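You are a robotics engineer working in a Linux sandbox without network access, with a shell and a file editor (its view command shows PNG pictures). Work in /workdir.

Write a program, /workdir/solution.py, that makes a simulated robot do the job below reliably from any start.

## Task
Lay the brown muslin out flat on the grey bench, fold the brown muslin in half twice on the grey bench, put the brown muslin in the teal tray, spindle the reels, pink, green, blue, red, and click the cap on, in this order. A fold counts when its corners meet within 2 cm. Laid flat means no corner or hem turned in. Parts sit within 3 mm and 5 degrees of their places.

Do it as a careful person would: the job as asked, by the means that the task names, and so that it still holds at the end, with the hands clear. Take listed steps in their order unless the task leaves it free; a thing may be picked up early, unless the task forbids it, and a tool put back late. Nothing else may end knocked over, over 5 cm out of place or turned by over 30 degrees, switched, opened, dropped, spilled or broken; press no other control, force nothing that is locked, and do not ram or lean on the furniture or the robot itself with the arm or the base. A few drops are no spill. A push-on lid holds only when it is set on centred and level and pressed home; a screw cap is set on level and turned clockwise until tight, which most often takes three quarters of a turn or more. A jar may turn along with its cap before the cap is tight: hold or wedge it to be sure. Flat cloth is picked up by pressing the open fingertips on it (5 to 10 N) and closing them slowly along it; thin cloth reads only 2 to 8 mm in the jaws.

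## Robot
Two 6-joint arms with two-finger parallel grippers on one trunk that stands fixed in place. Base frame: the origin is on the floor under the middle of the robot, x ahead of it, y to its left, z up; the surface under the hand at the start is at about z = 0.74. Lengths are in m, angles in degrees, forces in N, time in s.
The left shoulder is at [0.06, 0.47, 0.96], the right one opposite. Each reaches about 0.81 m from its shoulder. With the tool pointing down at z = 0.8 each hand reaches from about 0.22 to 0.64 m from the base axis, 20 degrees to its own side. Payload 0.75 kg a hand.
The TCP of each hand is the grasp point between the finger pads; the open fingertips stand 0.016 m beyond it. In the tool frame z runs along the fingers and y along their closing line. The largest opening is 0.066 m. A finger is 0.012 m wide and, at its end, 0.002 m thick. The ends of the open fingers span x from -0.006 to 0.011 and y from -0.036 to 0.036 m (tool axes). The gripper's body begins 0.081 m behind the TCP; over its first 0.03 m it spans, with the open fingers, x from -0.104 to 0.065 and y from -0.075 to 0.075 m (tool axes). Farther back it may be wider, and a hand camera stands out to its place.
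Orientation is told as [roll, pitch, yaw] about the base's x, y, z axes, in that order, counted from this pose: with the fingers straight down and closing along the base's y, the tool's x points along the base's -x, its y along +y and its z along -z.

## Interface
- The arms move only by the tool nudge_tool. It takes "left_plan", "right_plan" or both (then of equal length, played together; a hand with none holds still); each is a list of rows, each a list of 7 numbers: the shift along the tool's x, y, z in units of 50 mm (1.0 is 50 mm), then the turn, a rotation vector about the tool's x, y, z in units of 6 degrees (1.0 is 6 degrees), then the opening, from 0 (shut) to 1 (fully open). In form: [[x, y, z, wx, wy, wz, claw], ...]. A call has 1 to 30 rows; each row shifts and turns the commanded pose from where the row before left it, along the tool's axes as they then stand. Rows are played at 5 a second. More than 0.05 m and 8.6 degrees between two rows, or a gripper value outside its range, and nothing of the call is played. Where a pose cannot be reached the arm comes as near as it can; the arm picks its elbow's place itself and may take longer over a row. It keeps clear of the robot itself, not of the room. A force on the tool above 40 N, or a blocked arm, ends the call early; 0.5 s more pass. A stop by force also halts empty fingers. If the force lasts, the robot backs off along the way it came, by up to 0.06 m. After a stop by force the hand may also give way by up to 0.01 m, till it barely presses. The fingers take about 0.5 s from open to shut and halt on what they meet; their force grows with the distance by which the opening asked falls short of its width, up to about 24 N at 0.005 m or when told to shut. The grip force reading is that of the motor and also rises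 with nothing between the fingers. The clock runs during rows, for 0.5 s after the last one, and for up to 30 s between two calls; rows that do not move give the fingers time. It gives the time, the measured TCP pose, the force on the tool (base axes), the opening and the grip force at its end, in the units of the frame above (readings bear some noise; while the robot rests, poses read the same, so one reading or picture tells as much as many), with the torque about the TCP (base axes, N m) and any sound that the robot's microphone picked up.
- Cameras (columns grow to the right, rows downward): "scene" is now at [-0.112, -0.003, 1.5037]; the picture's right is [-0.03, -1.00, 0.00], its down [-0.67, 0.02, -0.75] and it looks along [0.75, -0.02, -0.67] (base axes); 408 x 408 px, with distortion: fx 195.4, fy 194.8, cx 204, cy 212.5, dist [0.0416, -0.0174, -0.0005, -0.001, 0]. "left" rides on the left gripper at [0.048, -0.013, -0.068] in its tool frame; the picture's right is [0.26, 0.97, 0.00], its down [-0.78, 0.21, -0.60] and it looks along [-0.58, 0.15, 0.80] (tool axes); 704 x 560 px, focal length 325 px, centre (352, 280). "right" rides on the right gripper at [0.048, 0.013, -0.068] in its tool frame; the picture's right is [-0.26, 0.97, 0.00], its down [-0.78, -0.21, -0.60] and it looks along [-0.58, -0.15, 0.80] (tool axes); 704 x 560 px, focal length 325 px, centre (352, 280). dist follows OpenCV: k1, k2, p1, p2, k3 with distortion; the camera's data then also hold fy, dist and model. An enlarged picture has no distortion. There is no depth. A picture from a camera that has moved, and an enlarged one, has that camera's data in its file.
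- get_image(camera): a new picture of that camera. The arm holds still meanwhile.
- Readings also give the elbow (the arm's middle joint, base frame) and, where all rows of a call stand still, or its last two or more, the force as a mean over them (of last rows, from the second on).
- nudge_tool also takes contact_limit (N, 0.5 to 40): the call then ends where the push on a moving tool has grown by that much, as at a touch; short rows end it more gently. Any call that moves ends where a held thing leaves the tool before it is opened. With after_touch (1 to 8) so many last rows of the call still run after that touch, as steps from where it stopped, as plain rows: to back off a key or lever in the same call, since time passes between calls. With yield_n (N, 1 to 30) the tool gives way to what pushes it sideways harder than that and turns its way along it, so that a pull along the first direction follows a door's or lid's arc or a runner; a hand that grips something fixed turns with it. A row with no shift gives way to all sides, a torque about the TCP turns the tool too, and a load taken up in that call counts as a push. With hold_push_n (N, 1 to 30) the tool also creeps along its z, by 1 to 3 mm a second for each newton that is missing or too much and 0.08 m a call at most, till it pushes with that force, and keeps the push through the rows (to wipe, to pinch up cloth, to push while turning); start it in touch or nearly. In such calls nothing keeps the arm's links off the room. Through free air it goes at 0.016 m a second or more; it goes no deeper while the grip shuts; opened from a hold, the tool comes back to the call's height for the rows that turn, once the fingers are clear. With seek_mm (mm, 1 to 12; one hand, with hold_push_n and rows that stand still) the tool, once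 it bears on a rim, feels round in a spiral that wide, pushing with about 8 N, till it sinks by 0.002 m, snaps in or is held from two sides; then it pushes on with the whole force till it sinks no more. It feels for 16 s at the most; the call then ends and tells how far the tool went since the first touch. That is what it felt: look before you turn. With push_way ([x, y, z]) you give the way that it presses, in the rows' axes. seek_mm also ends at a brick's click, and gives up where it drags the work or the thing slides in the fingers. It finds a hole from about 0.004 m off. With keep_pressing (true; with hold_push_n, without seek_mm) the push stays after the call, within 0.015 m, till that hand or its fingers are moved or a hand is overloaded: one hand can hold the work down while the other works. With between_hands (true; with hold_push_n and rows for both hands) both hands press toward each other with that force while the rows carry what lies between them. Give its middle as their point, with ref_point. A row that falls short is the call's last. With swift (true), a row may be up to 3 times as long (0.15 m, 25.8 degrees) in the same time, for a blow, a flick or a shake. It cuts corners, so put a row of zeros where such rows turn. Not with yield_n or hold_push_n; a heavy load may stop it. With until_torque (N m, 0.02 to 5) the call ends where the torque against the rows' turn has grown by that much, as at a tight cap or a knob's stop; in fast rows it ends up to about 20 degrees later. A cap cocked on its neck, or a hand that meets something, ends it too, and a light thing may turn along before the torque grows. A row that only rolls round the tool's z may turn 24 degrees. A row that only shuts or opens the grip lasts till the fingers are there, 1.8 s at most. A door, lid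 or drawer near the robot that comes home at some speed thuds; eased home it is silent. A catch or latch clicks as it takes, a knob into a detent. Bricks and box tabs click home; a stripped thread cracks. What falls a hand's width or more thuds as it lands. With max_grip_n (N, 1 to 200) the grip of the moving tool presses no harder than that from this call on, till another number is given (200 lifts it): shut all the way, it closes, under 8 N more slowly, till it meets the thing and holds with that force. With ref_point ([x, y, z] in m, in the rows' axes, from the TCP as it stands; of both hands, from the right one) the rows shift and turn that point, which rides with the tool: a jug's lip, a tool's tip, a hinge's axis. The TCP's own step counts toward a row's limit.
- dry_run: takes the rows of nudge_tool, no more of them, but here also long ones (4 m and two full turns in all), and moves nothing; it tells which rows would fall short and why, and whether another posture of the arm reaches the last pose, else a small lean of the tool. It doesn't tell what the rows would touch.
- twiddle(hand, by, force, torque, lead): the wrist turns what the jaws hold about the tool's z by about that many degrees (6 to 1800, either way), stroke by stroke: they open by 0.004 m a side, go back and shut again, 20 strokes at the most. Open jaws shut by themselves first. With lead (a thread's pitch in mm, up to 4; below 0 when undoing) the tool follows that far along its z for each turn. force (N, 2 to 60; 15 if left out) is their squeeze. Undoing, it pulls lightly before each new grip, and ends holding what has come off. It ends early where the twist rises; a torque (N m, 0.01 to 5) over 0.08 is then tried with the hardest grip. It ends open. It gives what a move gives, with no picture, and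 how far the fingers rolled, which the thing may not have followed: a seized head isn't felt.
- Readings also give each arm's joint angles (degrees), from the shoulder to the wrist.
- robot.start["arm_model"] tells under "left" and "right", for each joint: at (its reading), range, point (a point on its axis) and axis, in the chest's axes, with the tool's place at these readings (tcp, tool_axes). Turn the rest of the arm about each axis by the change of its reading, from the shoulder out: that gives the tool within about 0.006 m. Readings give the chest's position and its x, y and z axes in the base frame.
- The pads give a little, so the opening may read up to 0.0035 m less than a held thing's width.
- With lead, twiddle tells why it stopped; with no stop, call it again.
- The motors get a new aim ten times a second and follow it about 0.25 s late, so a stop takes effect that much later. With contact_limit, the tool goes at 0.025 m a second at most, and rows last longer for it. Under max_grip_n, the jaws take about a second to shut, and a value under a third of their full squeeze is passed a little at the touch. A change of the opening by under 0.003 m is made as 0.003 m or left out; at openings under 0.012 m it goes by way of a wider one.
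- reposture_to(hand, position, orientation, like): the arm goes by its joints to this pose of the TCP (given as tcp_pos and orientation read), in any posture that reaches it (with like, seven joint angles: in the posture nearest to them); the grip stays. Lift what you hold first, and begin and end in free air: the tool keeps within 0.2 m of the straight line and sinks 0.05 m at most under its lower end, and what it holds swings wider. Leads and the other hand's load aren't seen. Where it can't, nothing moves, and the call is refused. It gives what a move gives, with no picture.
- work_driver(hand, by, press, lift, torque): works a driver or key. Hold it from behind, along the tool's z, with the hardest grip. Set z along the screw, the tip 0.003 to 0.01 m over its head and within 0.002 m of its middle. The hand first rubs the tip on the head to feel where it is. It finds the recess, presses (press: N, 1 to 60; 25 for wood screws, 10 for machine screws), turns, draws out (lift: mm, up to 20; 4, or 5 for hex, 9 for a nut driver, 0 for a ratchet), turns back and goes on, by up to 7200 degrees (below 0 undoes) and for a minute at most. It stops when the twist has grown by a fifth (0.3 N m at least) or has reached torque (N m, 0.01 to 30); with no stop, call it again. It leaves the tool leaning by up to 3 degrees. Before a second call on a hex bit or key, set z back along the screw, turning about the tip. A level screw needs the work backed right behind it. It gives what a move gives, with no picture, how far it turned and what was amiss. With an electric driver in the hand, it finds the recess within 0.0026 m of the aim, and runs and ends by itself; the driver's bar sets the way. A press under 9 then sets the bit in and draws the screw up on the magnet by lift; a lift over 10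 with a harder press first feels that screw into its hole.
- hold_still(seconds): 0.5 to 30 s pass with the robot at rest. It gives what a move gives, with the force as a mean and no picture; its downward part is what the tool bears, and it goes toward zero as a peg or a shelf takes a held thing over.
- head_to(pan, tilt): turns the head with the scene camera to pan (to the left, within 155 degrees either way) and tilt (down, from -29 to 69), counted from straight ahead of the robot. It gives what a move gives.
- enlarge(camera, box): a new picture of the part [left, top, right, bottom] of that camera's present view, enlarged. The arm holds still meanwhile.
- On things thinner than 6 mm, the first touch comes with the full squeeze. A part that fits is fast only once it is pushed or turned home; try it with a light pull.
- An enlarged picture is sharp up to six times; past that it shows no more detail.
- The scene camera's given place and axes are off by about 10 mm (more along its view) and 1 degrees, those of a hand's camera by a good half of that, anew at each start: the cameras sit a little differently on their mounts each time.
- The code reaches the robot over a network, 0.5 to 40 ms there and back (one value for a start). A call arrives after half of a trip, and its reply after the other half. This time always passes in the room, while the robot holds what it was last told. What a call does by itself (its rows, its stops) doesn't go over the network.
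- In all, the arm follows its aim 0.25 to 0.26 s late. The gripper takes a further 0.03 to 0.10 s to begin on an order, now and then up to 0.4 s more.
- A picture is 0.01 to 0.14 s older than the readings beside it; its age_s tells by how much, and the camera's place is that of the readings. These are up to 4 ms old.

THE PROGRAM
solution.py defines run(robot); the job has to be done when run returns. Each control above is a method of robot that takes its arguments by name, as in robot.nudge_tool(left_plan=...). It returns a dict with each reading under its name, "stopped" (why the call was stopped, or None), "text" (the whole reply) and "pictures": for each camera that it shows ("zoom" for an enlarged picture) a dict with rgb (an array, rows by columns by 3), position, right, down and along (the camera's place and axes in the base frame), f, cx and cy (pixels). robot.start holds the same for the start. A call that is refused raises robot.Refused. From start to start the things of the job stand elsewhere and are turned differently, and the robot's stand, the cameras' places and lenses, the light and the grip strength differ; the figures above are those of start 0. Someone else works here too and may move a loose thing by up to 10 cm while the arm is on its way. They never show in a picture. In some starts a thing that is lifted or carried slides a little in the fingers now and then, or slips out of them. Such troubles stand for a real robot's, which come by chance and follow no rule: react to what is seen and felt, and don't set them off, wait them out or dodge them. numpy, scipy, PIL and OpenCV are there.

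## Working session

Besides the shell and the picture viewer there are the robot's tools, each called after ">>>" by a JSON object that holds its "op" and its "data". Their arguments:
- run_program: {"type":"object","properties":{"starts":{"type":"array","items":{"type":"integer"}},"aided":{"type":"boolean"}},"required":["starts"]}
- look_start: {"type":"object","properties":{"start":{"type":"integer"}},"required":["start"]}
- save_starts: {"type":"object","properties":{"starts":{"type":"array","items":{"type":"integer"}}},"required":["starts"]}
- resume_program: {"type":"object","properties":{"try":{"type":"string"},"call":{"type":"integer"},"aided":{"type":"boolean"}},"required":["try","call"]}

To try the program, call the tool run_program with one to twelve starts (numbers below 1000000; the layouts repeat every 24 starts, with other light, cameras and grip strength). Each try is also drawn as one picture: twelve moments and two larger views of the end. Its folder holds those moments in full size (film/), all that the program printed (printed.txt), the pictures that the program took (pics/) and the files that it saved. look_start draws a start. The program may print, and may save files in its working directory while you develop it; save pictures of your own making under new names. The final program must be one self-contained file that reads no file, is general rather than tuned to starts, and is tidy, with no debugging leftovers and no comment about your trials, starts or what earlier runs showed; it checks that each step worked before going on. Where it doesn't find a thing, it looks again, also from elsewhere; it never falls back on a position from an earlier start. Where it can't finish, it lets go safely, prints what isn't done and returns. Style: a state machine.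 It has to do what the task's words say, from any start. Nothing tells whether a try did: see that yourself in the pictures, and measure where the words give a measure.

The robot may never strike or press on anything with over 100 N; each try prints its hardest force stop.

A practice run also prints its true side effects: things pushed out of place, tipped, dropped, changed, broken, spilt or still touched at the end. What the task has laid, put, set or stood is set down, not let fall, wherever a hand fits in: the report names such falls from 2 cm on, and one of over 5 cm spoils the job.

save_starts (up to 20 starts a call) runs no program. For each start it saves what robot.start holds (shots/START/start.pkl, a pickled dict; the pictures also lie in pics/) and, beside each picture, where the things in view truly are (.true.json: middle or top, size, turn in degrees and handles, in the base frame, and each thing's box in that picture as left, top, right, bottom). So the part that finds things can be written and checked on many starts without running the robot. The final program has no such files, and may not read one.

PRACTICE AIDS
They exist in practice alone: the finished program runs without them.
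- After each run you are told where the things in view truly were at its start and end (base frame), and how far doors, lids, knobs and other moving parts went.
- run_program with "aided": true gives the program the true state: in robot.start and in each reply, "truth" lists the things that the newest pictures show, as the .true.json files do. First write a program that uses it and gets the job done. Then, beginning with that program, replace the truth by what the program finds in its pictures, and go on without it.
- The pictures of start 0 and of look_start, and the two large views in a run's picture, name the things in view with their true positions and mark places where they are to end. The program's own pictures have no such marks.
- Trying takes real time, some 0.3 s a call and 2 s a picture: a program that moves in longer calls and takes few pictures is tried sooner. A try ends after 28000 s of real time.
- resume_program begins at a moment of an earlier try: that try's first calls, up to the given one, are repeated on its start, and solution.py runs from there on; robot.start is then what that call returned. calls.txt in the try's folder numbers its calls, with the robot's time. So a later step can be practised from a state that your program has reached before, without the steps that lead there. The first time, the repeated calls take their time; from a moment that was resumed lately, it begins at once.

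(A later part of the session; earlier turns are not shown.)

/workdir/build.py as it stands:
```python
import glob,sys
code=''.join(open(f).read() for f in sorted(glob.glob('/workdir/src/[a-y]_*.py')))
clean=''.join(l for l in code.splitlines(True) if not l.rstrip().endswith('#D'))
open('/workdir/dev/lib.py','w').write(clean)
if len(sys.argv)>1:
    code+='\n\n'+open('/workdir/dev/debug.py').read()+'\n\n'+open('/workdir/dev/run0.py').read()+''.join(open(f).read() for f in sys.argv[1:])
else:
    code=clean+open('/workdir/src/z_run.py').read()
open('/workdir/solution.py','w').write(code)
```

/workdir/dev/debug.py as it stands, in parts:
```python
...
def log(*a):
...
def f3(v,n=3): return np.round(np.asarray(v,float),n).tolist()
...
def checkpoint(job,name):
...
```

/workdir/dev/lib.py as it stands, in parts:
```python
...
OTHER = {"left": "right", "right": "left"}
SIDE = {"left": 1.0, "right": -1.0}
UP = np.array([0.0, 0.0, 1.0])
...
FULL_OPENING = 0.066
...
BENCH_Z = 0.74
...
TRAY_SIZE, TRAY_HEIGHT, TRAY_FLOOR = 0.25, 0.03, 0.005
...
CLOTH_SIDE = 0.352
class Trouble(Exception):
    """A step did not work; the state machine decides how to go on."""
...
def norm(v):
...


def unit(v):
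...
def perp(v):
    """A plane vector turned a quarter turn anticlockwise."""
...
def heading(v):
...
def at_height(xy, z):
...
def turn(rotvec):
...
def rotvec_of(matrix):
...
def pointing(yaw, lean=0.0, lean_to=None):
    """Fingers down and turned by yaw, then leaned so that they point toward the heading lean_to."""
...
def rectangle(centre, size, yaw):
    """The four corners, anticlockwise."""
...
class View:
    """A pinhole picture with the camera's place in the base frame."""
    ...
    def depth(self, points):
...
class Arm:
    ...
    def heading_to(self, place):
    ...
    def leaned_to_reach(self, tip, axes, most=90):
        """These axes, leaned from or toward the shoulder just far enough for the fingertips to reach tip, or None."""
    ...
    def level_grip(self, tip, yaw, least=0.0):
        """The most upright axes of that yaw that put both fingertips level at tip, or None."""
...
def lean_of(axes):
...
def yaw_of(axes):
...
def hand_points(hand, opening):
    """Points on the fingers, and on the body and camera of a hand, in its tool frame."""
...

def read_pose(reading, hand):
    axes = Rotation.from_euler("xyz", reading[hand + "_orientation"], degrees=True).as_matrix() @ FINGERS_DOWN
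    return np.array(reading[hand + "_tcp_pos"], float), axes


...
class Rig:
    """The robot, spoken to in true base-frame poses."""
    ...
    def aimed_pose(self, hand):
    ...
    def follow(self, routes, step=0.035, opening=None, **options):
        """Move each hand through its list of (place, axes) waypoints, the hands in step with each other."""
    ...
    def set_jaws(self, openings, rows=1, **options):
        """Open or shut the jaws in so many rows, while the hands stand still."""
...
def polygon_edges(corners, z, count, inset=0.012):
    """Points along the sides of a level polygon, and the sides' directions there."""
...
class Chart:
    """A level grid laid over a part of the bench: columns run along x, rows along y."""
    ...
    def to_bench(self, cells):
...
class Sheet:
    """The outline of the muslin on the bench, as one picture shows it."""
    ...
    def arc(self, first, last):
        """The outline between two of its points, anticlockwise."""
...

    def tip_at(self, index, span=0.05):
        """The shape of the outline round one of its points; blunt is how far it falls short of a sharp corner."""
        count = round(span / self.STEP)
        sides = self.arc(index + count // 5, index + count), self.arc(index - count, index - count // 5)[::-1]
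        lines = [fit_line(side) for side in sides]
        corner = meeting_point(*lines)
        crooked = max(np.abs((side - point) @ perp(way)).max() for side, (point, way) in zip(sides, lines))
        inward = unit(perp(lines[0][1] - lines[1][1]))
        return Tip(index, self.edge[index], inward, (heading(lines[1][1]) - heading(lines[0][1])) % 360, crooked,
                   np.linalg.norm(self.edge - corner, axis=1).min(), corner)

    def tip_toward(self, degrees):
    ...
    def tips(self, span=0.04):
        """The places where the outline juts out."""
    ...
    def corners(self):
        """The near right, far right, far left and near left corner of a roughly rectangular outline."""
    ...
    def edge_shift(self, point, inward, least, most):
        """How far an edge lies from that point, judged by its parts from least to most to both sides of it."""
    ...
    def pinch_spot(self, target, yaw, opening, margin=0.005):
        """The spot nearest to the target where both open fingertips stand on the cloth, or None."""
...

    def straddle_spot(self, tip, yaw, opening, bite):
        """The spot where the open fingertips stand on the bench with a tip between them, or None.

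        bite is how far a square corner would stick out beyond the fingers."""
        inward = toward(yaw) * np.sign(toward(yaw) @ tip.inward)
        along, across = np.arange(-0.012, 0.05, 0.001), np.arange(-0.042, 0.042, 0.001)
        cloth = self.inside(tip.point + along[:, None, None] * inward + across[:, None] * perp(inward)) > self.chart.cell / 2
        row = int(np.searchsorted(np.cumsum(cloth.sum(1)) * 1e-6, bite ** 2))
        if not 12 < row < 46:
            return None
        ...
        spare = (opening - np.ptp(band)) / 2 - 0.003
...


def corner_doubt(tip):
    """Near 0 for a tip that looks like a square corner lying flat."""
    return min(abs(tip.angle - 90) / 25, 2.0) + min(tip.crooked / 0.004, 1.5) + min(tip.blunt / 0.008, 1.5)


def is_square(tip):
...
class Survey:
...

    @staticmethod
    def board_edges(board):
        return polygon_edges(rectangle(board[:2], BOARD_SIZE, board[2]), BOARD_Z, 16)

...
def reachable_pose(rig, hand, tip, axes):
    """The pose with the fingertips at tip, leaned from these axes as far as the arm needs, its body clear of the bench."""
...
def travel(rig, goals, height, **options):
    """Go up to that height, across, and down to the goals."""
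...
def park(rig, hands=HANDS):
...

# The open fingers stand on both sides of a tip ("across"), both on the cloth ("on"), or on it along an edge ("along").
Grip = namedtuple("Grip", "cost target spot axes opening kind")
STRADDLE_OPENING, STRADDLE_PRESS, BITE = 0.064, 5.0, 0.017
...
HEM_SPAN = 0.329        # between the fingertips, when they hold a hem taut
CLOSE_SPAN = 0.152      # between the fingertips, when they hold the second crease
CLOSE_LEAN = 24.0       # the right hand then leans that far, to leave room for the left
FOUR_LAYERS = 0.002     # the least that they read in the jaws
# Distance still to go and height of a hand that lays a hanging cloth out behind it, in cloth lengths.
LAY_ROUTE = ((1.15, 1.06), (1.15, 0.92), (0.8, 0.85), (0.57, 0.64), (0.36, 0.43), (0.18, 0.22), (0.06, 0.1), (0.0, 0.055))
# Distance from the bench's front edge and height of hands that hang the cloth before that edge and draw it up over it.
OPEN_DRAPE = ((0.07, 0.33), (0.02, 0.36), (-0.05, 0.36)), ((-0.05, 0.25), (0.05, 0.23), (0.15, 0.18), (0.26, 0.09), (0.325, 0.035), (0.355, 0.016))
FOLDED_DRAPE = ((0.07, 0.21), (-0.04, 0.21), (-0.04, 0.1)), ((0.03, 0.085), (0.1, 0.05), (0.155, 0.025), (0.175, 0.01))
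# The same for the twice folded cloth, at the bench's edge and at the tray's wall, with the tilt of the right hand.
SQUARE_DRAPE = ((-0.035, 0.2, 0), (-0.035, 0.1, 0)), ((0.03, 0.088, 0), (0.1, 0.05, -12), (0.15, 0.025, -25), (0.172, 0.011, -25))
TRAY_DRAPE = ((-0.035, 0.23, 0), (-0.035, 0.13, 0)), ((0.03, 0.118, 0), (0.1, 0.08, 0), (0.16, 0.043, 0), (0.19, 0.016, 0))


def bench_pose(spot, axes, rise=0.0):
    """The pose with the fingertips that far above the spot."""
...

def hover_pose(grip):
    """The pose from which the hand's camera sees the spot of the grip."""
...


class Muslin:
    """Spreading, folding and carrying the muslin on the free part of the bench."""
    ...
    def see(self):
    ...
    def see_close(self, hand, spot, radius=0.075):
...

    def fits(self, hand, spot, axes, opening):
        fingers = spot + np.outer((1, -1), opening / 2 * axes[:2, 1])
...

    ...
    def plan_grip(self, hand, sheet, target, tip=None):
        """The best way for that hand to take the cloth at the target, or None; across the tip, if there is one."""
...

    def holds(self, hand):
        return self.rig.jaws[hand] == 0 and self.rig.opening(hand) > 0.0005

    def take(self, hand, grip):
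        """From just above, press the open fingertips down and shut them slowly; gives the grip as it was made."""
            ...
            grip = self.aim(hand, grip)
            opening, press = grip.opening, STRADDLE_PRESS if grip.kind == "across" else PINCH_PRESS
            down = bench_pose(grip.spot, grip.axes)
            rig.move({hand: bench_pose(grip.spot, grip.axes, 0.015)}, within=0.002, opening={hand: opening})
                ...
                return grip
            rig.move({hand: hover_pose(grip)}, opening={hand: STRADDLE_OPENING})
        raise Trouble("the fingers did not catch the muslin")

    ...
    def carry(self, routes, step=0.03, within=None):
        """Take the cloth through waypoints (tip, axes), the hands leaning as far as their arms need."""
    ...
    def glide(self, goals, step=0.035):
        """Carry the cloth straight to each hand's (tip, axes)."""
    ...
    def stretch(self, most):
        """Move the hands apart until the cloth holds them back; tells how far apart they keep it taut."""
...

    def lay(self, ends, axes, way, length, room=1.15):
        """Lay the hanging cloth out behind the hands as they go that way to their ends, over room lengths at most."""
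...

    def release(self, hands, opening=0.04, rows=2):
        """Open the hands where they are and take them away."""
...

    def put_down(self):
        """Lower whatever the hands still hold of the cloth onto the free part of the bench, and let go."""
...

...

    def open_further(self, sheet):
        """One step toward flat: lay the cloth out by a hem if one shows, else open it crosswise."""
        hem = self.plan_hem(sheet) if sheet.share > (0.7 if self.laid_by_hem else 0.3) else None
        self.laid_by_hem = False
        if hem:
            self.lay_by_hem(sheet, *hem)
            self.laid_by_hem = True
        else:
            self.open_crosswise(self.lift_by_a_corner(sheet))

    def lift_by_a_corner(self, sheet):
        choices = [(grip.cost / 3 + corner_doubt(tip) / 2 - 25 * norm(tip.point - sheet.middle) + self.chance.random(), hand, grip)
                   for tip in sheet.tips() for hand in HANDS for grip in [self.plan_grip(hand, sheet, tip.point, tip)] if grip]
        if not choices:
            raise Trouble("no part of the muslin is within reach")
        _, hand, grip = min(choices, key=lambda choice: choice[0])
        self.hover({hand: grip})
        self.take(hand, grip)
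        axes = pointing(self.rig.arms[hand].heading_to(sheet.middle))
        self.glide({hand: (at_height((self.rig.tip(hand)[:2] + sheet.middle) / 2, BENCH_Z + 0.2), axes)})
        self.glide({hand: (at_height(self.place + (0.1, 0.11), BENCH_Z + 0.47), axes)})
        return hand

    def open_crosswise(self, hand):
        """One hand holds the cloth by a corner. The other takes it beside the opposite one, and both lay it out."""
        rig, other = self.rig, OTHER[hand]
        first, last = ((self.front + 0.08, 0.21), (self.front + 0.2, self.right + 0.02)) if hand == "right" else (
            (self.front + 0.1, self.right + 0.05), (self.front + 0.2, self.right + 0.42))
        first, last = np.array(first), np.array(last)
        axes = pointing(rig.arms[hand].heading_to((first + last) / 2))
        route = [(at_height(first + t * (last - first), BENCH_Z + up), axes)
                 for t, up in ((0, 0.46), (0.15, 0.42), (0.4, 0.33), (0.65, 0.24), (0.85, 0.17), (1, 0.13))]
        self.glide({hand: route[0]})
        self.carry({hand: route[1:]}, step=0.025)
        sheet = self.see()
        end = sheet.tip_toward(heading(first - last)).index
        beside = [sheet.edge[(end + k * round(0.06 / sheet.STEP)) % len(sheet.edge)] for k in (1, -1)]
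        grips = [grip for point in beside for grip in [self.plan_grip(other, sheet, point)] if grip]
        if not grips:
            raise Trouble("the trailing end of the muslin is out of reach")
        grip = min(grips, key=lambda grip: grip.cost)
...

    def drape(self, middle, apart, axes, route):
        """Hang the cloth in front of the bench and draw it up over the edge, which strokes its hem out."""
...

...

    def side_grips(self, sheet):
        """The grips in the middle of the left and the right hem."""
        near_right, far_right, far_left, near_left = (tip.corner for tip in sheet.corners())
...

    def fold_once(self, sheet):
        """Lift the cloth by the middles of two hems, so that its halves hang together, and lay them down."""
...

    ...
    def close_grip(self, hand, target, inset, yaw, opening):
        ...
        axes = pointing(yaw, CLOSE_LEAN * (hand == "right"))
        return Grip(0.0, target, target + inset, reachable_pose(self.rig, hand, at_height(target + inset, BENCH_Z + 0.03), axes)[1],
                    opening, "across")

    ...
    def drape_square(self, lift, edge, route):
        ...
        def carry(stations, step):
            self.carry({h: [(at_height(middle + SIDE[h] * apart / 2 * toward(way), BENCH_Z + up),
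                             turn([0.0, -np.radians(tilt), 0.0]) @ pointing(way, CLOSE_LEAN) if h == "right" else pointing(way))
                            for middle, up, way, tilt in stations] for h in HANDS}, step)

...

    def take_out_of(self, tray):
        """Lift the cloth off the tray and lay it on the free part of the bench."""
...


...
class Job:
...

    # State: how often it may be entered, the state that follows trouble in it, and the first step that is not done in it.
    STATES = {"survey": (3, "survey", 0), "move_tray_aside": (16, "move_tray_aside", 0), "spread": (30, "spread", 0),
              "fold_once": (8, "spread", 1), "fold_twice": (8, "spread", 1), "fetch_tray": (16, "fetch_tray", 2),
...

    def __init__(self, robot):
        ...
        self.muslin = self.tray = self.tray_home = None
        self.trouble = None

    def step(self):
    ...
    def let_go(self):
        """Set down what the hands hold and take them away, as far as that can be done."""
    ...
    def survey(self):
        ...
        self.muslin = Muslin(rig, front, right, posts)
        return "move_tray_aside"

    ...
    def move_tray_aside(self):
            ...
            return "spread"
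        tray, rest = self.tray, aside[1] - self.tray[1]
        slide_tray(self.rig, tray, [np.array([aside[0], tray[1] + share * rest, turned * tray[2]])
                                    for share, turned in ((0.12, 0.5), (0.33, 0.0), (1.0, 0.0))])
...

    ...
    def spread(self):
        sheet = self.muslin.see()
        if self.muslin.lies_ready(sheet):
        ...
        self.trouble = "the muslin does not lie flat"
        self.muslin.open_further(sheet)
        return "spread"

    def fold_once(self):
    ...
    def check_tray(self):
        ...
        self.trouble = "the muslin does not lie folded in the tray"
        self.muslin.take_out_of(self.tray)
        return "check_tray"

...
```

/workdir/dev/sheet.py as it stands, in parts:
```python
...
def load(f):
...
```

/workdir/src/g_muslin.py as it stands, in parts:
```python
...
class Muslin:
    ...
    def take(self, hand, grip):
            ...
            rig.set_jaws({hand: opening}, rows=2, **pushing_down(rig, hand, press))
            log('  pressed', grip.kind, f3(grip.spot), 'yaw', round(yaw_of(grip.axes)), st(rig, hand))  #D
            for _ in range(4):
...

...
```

View /workdir/view/a.png

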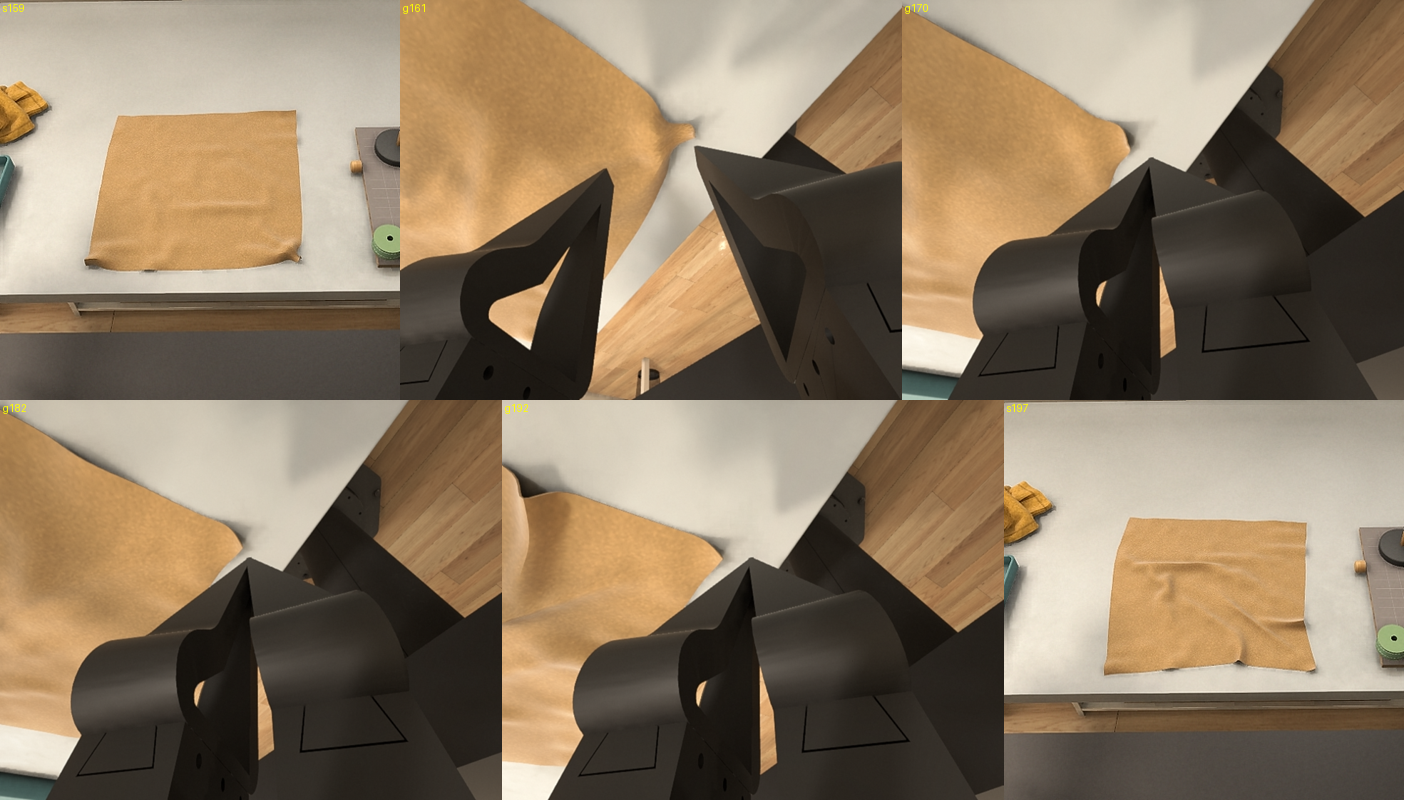

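```bash
cd /workdir && cp src/g_muslin.py dev/g_across.py.txt && cp src/c_vision.py dev/c_across.py.txt && python - <<'E'
p='src/g_muslin.py'; s=open(p).read()
def cut(s,a,b,new):
    i=s.index(a); j=s.index(b,i); return s[:i]+new+s[j:]
s=cut(s,'# The open fingers stand','CLOSE_SPAN','''# A grip takes the cloth at a spot near its target; inward is set where the target is a point of a straight edge.
Grip = namedtuple("Grip", "target spot axes opening inward")

PINCH_OPENING, PINCH_PRESS = 0.042, 6.0
EDGE_INSET = 0.012      # a grip at an edge lies that far inside it
FLAP = 0.06             # a pinch leaves a kink, so it keeps that far from the corners
''')
s=cut(s,'# Distance still to go and height of a hand','# The same for the twice','''# Distance still to go and height of a hand that lays a hanging cloth out behind it, in cloth lengths.
LAY_ROUTE = ((1.15, 1.06), (1.15, 0.92), (0.8, 0.85), (0.57, 0.64), (0.36, 0.43), (0.18, 0.22), (0.06, 0.1), (0.0, 0.055))
# Distance from the bench's front edge, height and tilt of hands that lay the cloth out toward that edge, its flap beyond it.
FLAT_ROUTE = ((0.32, 0.31, 0), (0.32, 0.27, 0), (0.21, 0.25, 0), (0.14, 0.19, -5), (0.07, 0.125, -15), (0.01, 0.08, -25),
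              (-0.025, 0.055, -30), (-0.025, 0.018, -30))
# Distance from the bench's front edge and height of hands that hang the cloth before that edge and draw it up over it.
OPEN_DRAPE = ((0.07, 0.33), (0.02, 0.35), (-0.05, 0.35)), ((-0.05, 0.2), (0.05, 0.18), (0.14, 0.135), (0.24, 0.07), (0.3, 0.03), (0.325, 0.014))
FOLDED_DRAPE = ((0.07, 0.21), (-0.04, 0.21), (-0.04, 0.1)), ((0.03, 0.085), (0.1, 0.05), (0.155, 0.025), (0.175, 0.01))
''')
s=s.replace('''def hover_pose(grip):''','''def tilted(axes, degrees):
    """The axes turned so that the fingers point that much farther ahead of the robot."""
    return turn([0.0, -np.radians(degrees), 0.0]) @ axes


def hover_pose(grip):''')
s=cut(s,'    @staticmethod\n    def straddles','    def holds(','''    def plan_grip(self, hand, sheet, target, yaw=None):
        """The cost of the best way for that hand to pinch the cloth at the target, and that grip; or None."""
        arm, options = self.rig.arms[hand], []
        wanted = arm.heading_to(target) if yaw is None else yaw
        for turned in range(-60, 61, 15):
            spot = sheet.pinch_spot(target, wanted + turned, PINCH_OPENING)
            axes = None if spot is None else arm.level_grip(at_height(spot, BENCH_Z), wanted + turned)
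            if axes is not None and self.fits(hand, spot, axes, PINCH_OPENING):
                options.append((abs(turned) / (100 if yaw is None else 30) + 100 * norm(spot - target) + (lean_of(axes) / 25) ** 2,
                                Grip(target, spot, axes, PINCH_OPENING, None)))
        return min(options, key=lambda option: option[0], default=None)

    def edge_grip(self, hand, point, inward, yaw):
        """The grip just inside that point of an edge, or None."""
        spot = point + EDGE_INSET * inward
        axes = self.rig.arms[hand].level_grip(at_height(spot, BENCH_Z), yaw)
        if axes is None or not self.fits(hand, spot, axes, PINCH_OPENING):
            return None
        return Grip(point, spot, axes, PINCH_OPENING, inward)

    def side_grips(self, sheet, along=None):
        """The grips on the left and the right hem, that far from the near corners or else in the middle."""
        near_right, far_right, far_left, near_left = sheet.corners()
        if along is None:
            points = {"left": (near_left.corner + far_left.corner) / 2, "right": (near_right.corner + far_right.corner) / 2}
        else:
            points = {"left": sheet.beside(near_left.index, -along), "right": sheet.beside(near_right.index, along)}
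        return {h: self.edge_grip(h, points[h], inward, heading(inward))
                for h in HANDS for inward in [unit(points[OTHER[h]] - points[h])]}

    def hover(self, grips):
        travel(self.rig, {h: hover_pose(g) for h, g in grips.items()}, 0.86, opening={h: FULL_OPENING for h in grips}, step=0.045)

    def aim(self, hand, grip):
        """The grip as the hand's own camera sees it from just above."""
        sheet = self.see_close(hand, grip.spot)
        if grip.inward is not None:
            shift = sheet.edge_shift(grip.target, grip.inward, 0.0, 0.024)
            return grip._replace(target=grip.target + shift, spot=grip.spot + shift)
        spot = sheet.pinch_spot(grip.spot, yaw_of(grip.axes), grip.opening)
        if spot is None or norm(spot - grip.spot) > 0.035 or not self.fits(hand, spot, grip.axes, grip.opening):
            raise Trouble("the muslin is not where it was seen")
        return grip._replace(spot=spot)

''')
s=s.replace('''            opening, press = grip.opening, STRADDLE_PRESS if grip.kind == "across" else PINCH_PRESS
''','''            opening, press = grip.opening, PINCH_PRESS
''').replace("log('  pressed', grip.kind, f3(grip.spot)","log('  pressed', f3(grip.spot)").replace("opening={hand: STRADDLE_OPENING}","opening={hand: FULL_OPENING}")
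s=cut(s,'    def lay(self, ends','    def release(','')
s=cut(s,'    def release(','    def put_down(','''    def let_go(self, hands, opening=0.04, rows=2):
        """Open the hands where they are and lift them off."""
        rig = self.rig
        rig.set_jaws({h: opening for h in hands}, rows)
        rig.follow({h: [reachable_pose(rig, h, rig.tip(h) + 0.05 * UP, rig.pose(h)[1])] for h in hands}, step=0.02)

    def release(self, hands, opening=0.04, rows=2):
        self.let_go(hands, opening, rows)
        park(self.rig, hands)

''')
s=cut(s,'    def open_further(','    def drape(self','''    def open_further(self, sheet):
        """One step toward flat: lay the cloth flat if its near hem lies open, lay it out by any hem that shows, or open it up."""
        near_right, _, _, near_left = sheet.corners()
        hem = near_left.corner - near_right.corner
        by_hem, self.laid_by_hem = self.laid_by_hem, False
        if (sheet.share > 0.6 and norm(hem) > CLOTH_SIDE - 0.02 and abs(heading(hem) - 90) < 30
                and max(corner_doubt(near_left), corner_doubt(near_right)) < 2.5 and all(self.side_grips(sheet, FLAP).values())):
            self.lay_flat(self.side_grips(sheet, FLAP))
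            return
        grips = self.plan_hem(sheet) if sheet.share > (0.6 if by_hem else 0.3) else None
        if grips:
            self.lay_by_hem(sheet, grips)
            self.laid_by_hem = True
        else:
            self.open_crosswise(sheet)

    def take_anywhere(self, sheet):
        """Pinch the cloth well inside its outline; tells with which hand."""
        target = sheet.chart.to_bench(np.unravel_index(sheet.depth.argmax(), sheet.depth.shape)[::-1])
        choices = [(plan[0] + self.chance.random(), hand, plan[1]) for hand in HANDS for pull in (0.0, 0.04, 0.08)
                   for plan in [self.plan_grip(hand, sheet, target + pull * unit(self.rig.arms[hand].shoulder[:2] - target))] if plan]
        if not choices:
            raise Trouble("no part of the muslin is within reach")
        _, hand, grip = min(choices, key=lambda choice: choice[0] + 40 * norm(choice[2].spot - target))
        self.hover({hand: grip})
        self.take(hand, grip)
        return hand

    def pass_on(self, hand):
        """Hang the cloth from one hand and trail it out, so that a corner comes last; the other hand takes it beside that."""
        rig, other = self.rig, OTHER[hand]
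        first, last = ((self.front + 0.08, 0.21), (self.front + 0.2, self.right + 0.02)) if hand == "right" else (
            (self.front + 0.1, self.right + 0.05), (self.front + 0.2, self.right + 0.42))
        first, last = np.array(first), np.array(last)
        axes = pointing(rig.arms[hand].heading_to((first + last) / 2))
        route = [(at_height(first + t * (last - first), BENCH_Z + up), axes)
                 for t, up in ((0, 0.46), (0.15, 0.42), (0.4, 0.33), (0.65, 0.24), (0.85, 0.17), (1, 0.11))]
        self.glide({hand: (at_height((rig.tip(hand)[:2] + self.near) / 2, BENCH_Z + 0.22), axes)})
        self.glide({hand: route[0]})
        self.carry({hand: route[1:]}, step=0.025)
        sheet = self.see()
        end = sheet.tip_toward(heading(first - last)).index
        plans = [plan for way in (1, -1) for plan in [self.plan_grip(other, sheet, sheet.beside(end, way * FLAP))] if plan]
        if not plans:
            raise Trouble("the trailing end of the muslin is out of reach")
        grip = min(plans, key=lambda plan: plan[0])[1]
        self.hover({other: grip})
        self.take(other, grip)

    def open_crosswise(self, sheet):
        """Pass the cloth from hand to hand until they hold it beside opposite corners, and lay it out between them."""
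        rig, hand = self.rig, self.take_anywhere(sheet)
        self.pass_on(hand)
        self.glide({hand: (at_height(rig.tip(hand), BENCH_Z + 0.025), rig.pose(hand)[1])})
        self.release([hand])
        self.pass_on(OTHER[hand])
        apart = np.clip(norm(rig.tip("left") - rig.tip("right")) - 0.02, 0.22, 0.38)
        axes = {h: pointing(-SIDE[h] * 20) for h in HANDS}
        self.glide({h: (np.array([self.front + 0.08, self.right + 0.22 + SIDE[h] * apart / 2, BENCH_Z + 0.3]), axes[h])
                    for h in HANDS})
        apart = self.stretch(0.43)
        routes = {h: [(np.array([self.front + 0.29 - 0.24 * back, self.right + 0.03 + apart * (h == "left"), BENCH_Z + 0.24 * up]),
                       axes[h]) for back, up in LAY_ROUTE] for h in HANDS}
        self.glide({h: route[0] for h, route in routes.items()})
        self.carry({h: route[1:] for h, route in routes.items()}, step=0.022)
        self.release(HANDS)

    def plan_hem(self, sheet):
        """Both hands' grips beside the part of the outline that looks most like a hem, or None."""
        choices = []
        for a, b in itertools.permutations(sheet.tips(), 2):
            length, inward = norm(b.point - a.point), perp(unit(b.point - a.point))
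            bow = np.abs((sheet.arc(a.index, b.index) - a.point) @ inward).max()
            rest = sheet.arc(b.index, a.index)
            rest = rest[(rest - a.point) @ inward > FLAP - 0.005]
            if not (0.24 < length < 0.365 and bow < 0.04 and len(rest)):
                continue
            right, left = sorted((rest[0], rest[-1]), key=lambda point: point[1])
            plans = {hand: self.plan_grip(hand, sheet, point, heading(left - right) - 90)
                     for hand, point in (("left", left), ("right", right))}
            log('  hem', f3(a.point), f3(b.point), [p and f3(p[0], 1) for p in plans.values()])  #D
            if all(plans.values()) and hands_apart({h: hover_pose(grip) for h, (_, grip) in plans.items()}) > 0.03:
                doubt = abs(length - 0.338) / 0.03 + bow / 0.012 + corner_doubt(a) + corner_doubt(b) - 2 * inward[0]
                choices.append((doubt + sum(cost for cost, _ in plans.values()) / 4 + self.chance.random(),
                                {h: grip for h, (_, grip) in plans.items()}))
        return min(choices, key=lambda choice: choice[0])[1] if choices else None

    def take_both(self, grips):
        if not all(grips.values()):
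            raise Trouble("the muslin is out of reach")
        self.hover(grips)
        return {hand: self.take(hand, grip) for hand, grip in grips.items()}

    def lay_by_hem(self, sheet, grips):
        """Hang the cloth from two grips beside a hem and draw it over the bench's edge, so that the opposite hem lies open."""
        grips = self.take_both(grips)
        span = grips["left"].spot - grips["right"].spot
        apart, centre, middle = norm(span) - 0.01, grips["right"].spot + span / 2, self.place[1] + CLOTH_SIDE / 2 - 0.02
        self.glide({h: (at_height(centre + SIDE[h] * apart / 2 * unit(span) + 0.4 * (sheet.middle - centre), BENCH_Z + 0.15),
                        grips[h].axes) for h in HANDS})
        self.glide({h: (np.array([self.front + 0.12, middle + SIDE[h] * apart / 2, BENCH_Z + 0.33]), pointing(0)) for h in HANDS})
        log('  lay rough', f3(apart))  #D
        self.drape(middle, self.stretch(CLOTH_SIDE - 0.03), {h: pointing(0) for h in HANDS}, OPEN_DRAPE)
        self.release(HANDS)

    def lay_flat(self, grips):
        """Lay the cloth out toward the robot, with the flap beyond the grips hanging over the edge, and draw that up."""
        rig, grips = self.rig, self.take_both(grips)
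        apart, middle = norm(grips["left"].spot - grips["right"].spot) - 0.002, self.place[1] + CLOTH_SIDE / 2 - 0.015
        self.glide({h: (at_height(grip.spot + (0.06, 0.0), BENCH_Z + 0.16), grip.axes) for h, grip in grips.items()})
        routes = {h: [(np.array([self.front + x, middle + SIDE[h] * apart / 2, BENCH_Z + up]), tilted(pointing(-SIDE[h] * 90), tilt))
                      for x, up, tilt in FLAT_ROUTE] for h in HANDS}
        log('  lay fine', f3(apart))  #D
        for _ in range(2):
            self.glide({h: route[0] for h, route in routes.items()})
            self.carry({h: route[1:] for h, route in routes.items()}, step=0.022)
            sheet = self.see()
            far = {h: sheet.tip_toward(SIDE[h] * 45) for h in HANDS}
            if all(is_square(tip) and tip.corner[0] > self.front + CLOTH_SIDE - FLAP - 0.06 for tip in far.values()):
                break
        checkpoint(JOB[0], 'overhang')  #D
        spots = {h: np.array([min(tip.corner[0], self.front + 0.26) - 0.05, middle + SIDE[h] * (CLOTH_SIDE / 2 - 0.035)])
                 for h, tip in far.items()}
        for hand, spot in spots.items():
            self.let_go([hand], 0.03)
            self.press_on(hand, spot)
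        self.draw_along(spots, np.array([FLAP + 0.055, 0.0]))

    def pressing_pose(self, hand, spot):
        axes = pointing(self.rig.arms[hand].heading_to(spot))
        pose = reachable_pose(self.rig, hand, at_height(spot, BENCH_Z + 0.002), axes)
        return self.rig.arms[hand].pressing_pose(*bench_pose(spot, pose[1]), -2.5 * UP)

    def press_on(self, hand, spot):
        rig = self.rig
        place, axes = self.pressing_pose(hand, spot)
        travel(rig, {hand: (place + 0.025 * UP, axes)}, 0.83, opening={hand: 0.008})
        rig.follow({hand: [(place, axes)]}, step=0.01, pressing=True)
        log('  press', st(rig, hand))  #D

    def draw_along(self, spots, way):
        """The fingertips that press on the cloth slide it that way."""
        rig = self.rig
        rig.follow({h: [self.pressing_pose(h, spot + t * way) for t in (0.25, 0.5, 0.75, 1.0)] for h, spot in spots.items()},
                   step=0.012, pressing=True)
        log('  drawn', *[st(rig, h) for h in spots])  #D
        rig.follow({h: [(rig.aimed_pose(h)[0] + 0.05 * UP, rig.aimed_pose(h)[1])] for h in spots}, step=0.015)
        park(rig)

''')
s=cut(s,'    def side_grips(self, sheet):\n','    def fold_once(','')
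s=s.replace('''        return Grip(0.0, target, target + inset, reachable_pose(self.rig, hand, at_height(target + inset, BENCH_Z + 0.03), axes)[1],
                    opening, "across")''','''        return Grip(target, target + inset, reachable_pose(self.rig, hand, at_height(target + inset, BENCH_Z + 0.03), axes)[1],
                    opening, None)''')
s=s.replace("turn([0.0, -np.radians(tilt), 0.0]) @ pointing(way, CLOSE_LEAN)","tilted(pointing(way, CLOSE_LEAN), tilt)")
s=s[:s.index('    def take_out_of(')]+'''    def take_off(self, sheet, tray):
        """Lift the cloth off the tray and heap it on the free part of the bench."""
        rig, posts = self.rig, self.posts
        self.posts = posts + [(*point, 0.006, BENCH_Z + TRAY_HEIGHT) for point in
                              polygon_edges(rectangle(tray[:2], np.full(2, TRAY_SIZE - 0.005), tray[2]), 0.0, 22, 0.0)[0][:, :2]]
        try:
            hand = self.take_anywhere(sheet)
        finally:
            self.posts = posts
        heap = np.array([self.front + 0.14, self.right + 0.08])
        axes = pointing(rig.arms[hand].heading_to(heap))
        self.glide({hand: (at_height(rig.tip(hand), BENCH_Z + 0.3), axes)})
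        self.glide({hand: (at_height(heap, BENCH_Z + 0.42), axes)})
        self.carry({hand: [(at_height(heap, BENCH_Z + up), axes) for up in (0.2, 0.04)]})
        self.release([hand])
'''
s=s.replace("    def fits(self","    def fits(self")
open(p,'w').write(s)

p='src/c_vision.py'; s=open(p).read()
s=cut(s,'    def straddle_spot(','\ndef corner_doubt','')
s=s.replace('''    def tip_at(self''','''    def beside(self, index, run):
        """The point of the outline that far anticlockwise from one of its points."""
        return self.edge[(index + round(run / self.STEP)) % len(self.edge)]

    def tip_at(self''')
open(p,'w').write(s)
p='src/a_geometry.py'; s=open(p).read()
s=s.replace('''def read_pose(''','''def hands_apart(poses):
    """The least distance between the bodies of both hands at these poses."""
    left, right = (poses[h][0] + hand_points(h, 0.0)[1] * [1.0, 1.2, 1.0] @ poses[h][1].T for h in HANDS)
    return np.linalg.norm(left[:, None] - right, axis=-1).min()


def read_pose(''')
open(p,'w').write(s)
p='src/y_job.py'; s=open(p).read()
s=s.replace('''        tray, rest = self.tray, aside[1] - self.tray[1]
''','''        tray, rest, sheet = self.tray, aside[1] - self.tray[1], self.muslin.see(tray=self.tray)
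        if np.abs((sheet.edge - tray[:2]) @ turn(UP * np.radians(tray[2]))[:2, :2]).max(1).min() < TRAY_SIZE / 2 + 0.006 \\
                and not self.taken_off:
            self.muslin.take_off(sheet, tray)
            self.taken_off = True
            return "move_tray_aside"
        self.taken_off = False
''').replace("self.muslin.see(tray=self.tray)","self.muslin.see()").replace("        self.trouble = None\n","        self.trouble, self.taken_off = None, False\n")
s=s.replace('''        self.muslin.open_further(sheet)
        return "spread"''','''        self.muslin.open_further(sheet)
        return "move_tray_aside"''').replace('"move_tray_aside": (16,','"move_tray_aside": (50,')
s=s.replace('''        self.muslin.take_out_of(self.tray)
        return "check_tray"''','''        return "move_tray_aside"''')
open(p,'w').write(s)
E
grep -n "straddle\|STRADDLE\|\.kind\|\.cost\|BITE\|HEM_SPAN" src/*.py; cat > dev/t40.py <<'E'
def STOP(job,t): return t>330 or job.state=='fold_twice'
E
python build.py dev/t40.py; export OMP_NUM_THREADS=1; cat > /tmp/r5.py <<'E'
import pickle,time
exec(open('/workdir/dev/lib.py').read())
class R: pass
for st,names in ((7,['058','097','125']),(12,['057','096','126']),(1,['102','131']),(5,['110','141']),(2,['094','125']),(0,['101','142'])):
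    s=pickle.load(open(f'/workdir/shots/{st}/start.pkl','rb')); r=R(); r.start=s; rig=Rig(r)
    front,right=(0.28,-0.1) if st in(7,1,0) else (0.23,-0.05)
    m=Muslin(rig,front,right,[])
    for n in names:
        D,T=pickle.load(open(f'/workdir/runs/110_start{st}/s{n}.pkl','rb')); v=View.__new__(View); v.__dict__=D
        sh=Sheet(v,Chart((front-0.002,-0.45),(0.95,0.7),0.0015),m.near,0.004); t=time.time()
        g=m.plan_hem(sh)
        print(st,n,round(sh.share,2),g and {h:(np.round(x.spot,3).tolist(),round(yaw_of(x.axes)),round(lean_of(x.axes))) for h,x in g.items()},round(time.time()-t,1),[bool(x) for x in m.side_grips(sh,FLAP).values()])
    for h in HANDS:
        middle=m.place[1]+CLOTH_SIDE/2-0.015
        out=[]
        for x,up,tilt in FLAT_ROUTE:
            ax=tilted(pointing(-SIDE[h]*90),tilt); l=rig.arms[h].leaned_to_reach(np.array([front+x,middle+SIDE[h]*0.165,BENCH_Z+up]),ax)
            out.append(None if l is None else round(np.degrees(norm(rotvec_of(l@ax.T)))))
        if st in(7,12): print(h,out,[round(lean_of(m.pressing_pose(h,np.array([front+x,middle+SIDE[h]*0.141]))[1])) for x in (0.21,0.27,0.325)])
E
python /tmp/r5.py
```

```text
7 058 0.2 None 0.0 [True, False]
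7 097 0.59 {'left': ([0.417, 0.162], 29, 0), 'right': ([0.561, -0.088], 29, 15)} 0.1 [True, False]
7 125 0.96 {'left': ([0.402, 0.274], -4, 0), 'right': ([0.375, -0.019], -4, 0)} 0.3 [True, True]
left [15, 12, 0, 0, 0, 0, 0, 0] [1, 1, 1]
right [45, 39, 18, 3, 0, 0, 0, 0] [8, 23, 35]
12 057 0.18 None 0.0 [True, True]
12 096 0.62 {'left': ([0.337, 0.228], 33, 0), 'right': ([0.493, -0.01], 33, 15)} 0.1 [True, False]
12 126 0.97 {'left': ([0.34, 0.283], -3, 0), 'right': ([0.323, -0.013], -3, 0)} 0.3 [True, True]
left [3, 0, 0, 0, 0, 0, 0, 0] [0, 1, 1]
right [36, 33, 12, 0, 0, 0, 0, 0] [2, 14, 26]
1 102 0.71 {'left': ([0.397, 0.261], 0, 0), 'right': ([0.406, -0.026], 0, 0)} 0.3 [True, True]
1 131 0.83 {'left': ([0.439, 0.265], -2, 0), 'right': ([0.42, -0.034], -2, 0)} 0.3 [True, True]
5 110 0.55 {'left': ([0.343, 0.215], 35, 0), 'right': ([0.512, -0.007], 35, 18)} 0.1 [True, False]
5 141 0.76 {'left': ([0.434, 0.24], -11, 0), 'right': ([0.387, -0.023], -11, 0)} 0.3 [True, True]
2 094 0.49 {'left': ([0.386, 0.201], 46, 0), 'right': ([0.546, 0.027], 46, 36)} 0.3 [True, False]
2 125 0.66 {'left': ([0.579, 0.251], 2, 0), 'right': ([0.585, -0.001], 32, 39)} 0.1 [True, True]
0 101 0.74 {'left': ([0.421, 0.208], -8, 0), 'right': ([0.369, -0.092], -8, 0)} 0.2 [True, True]
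0 142 0.85 {'left': ([0.389, 0.255], 4, 0), 'right': ([0.415, -0.041], 4, 0)} 0.2 [True, True]
```

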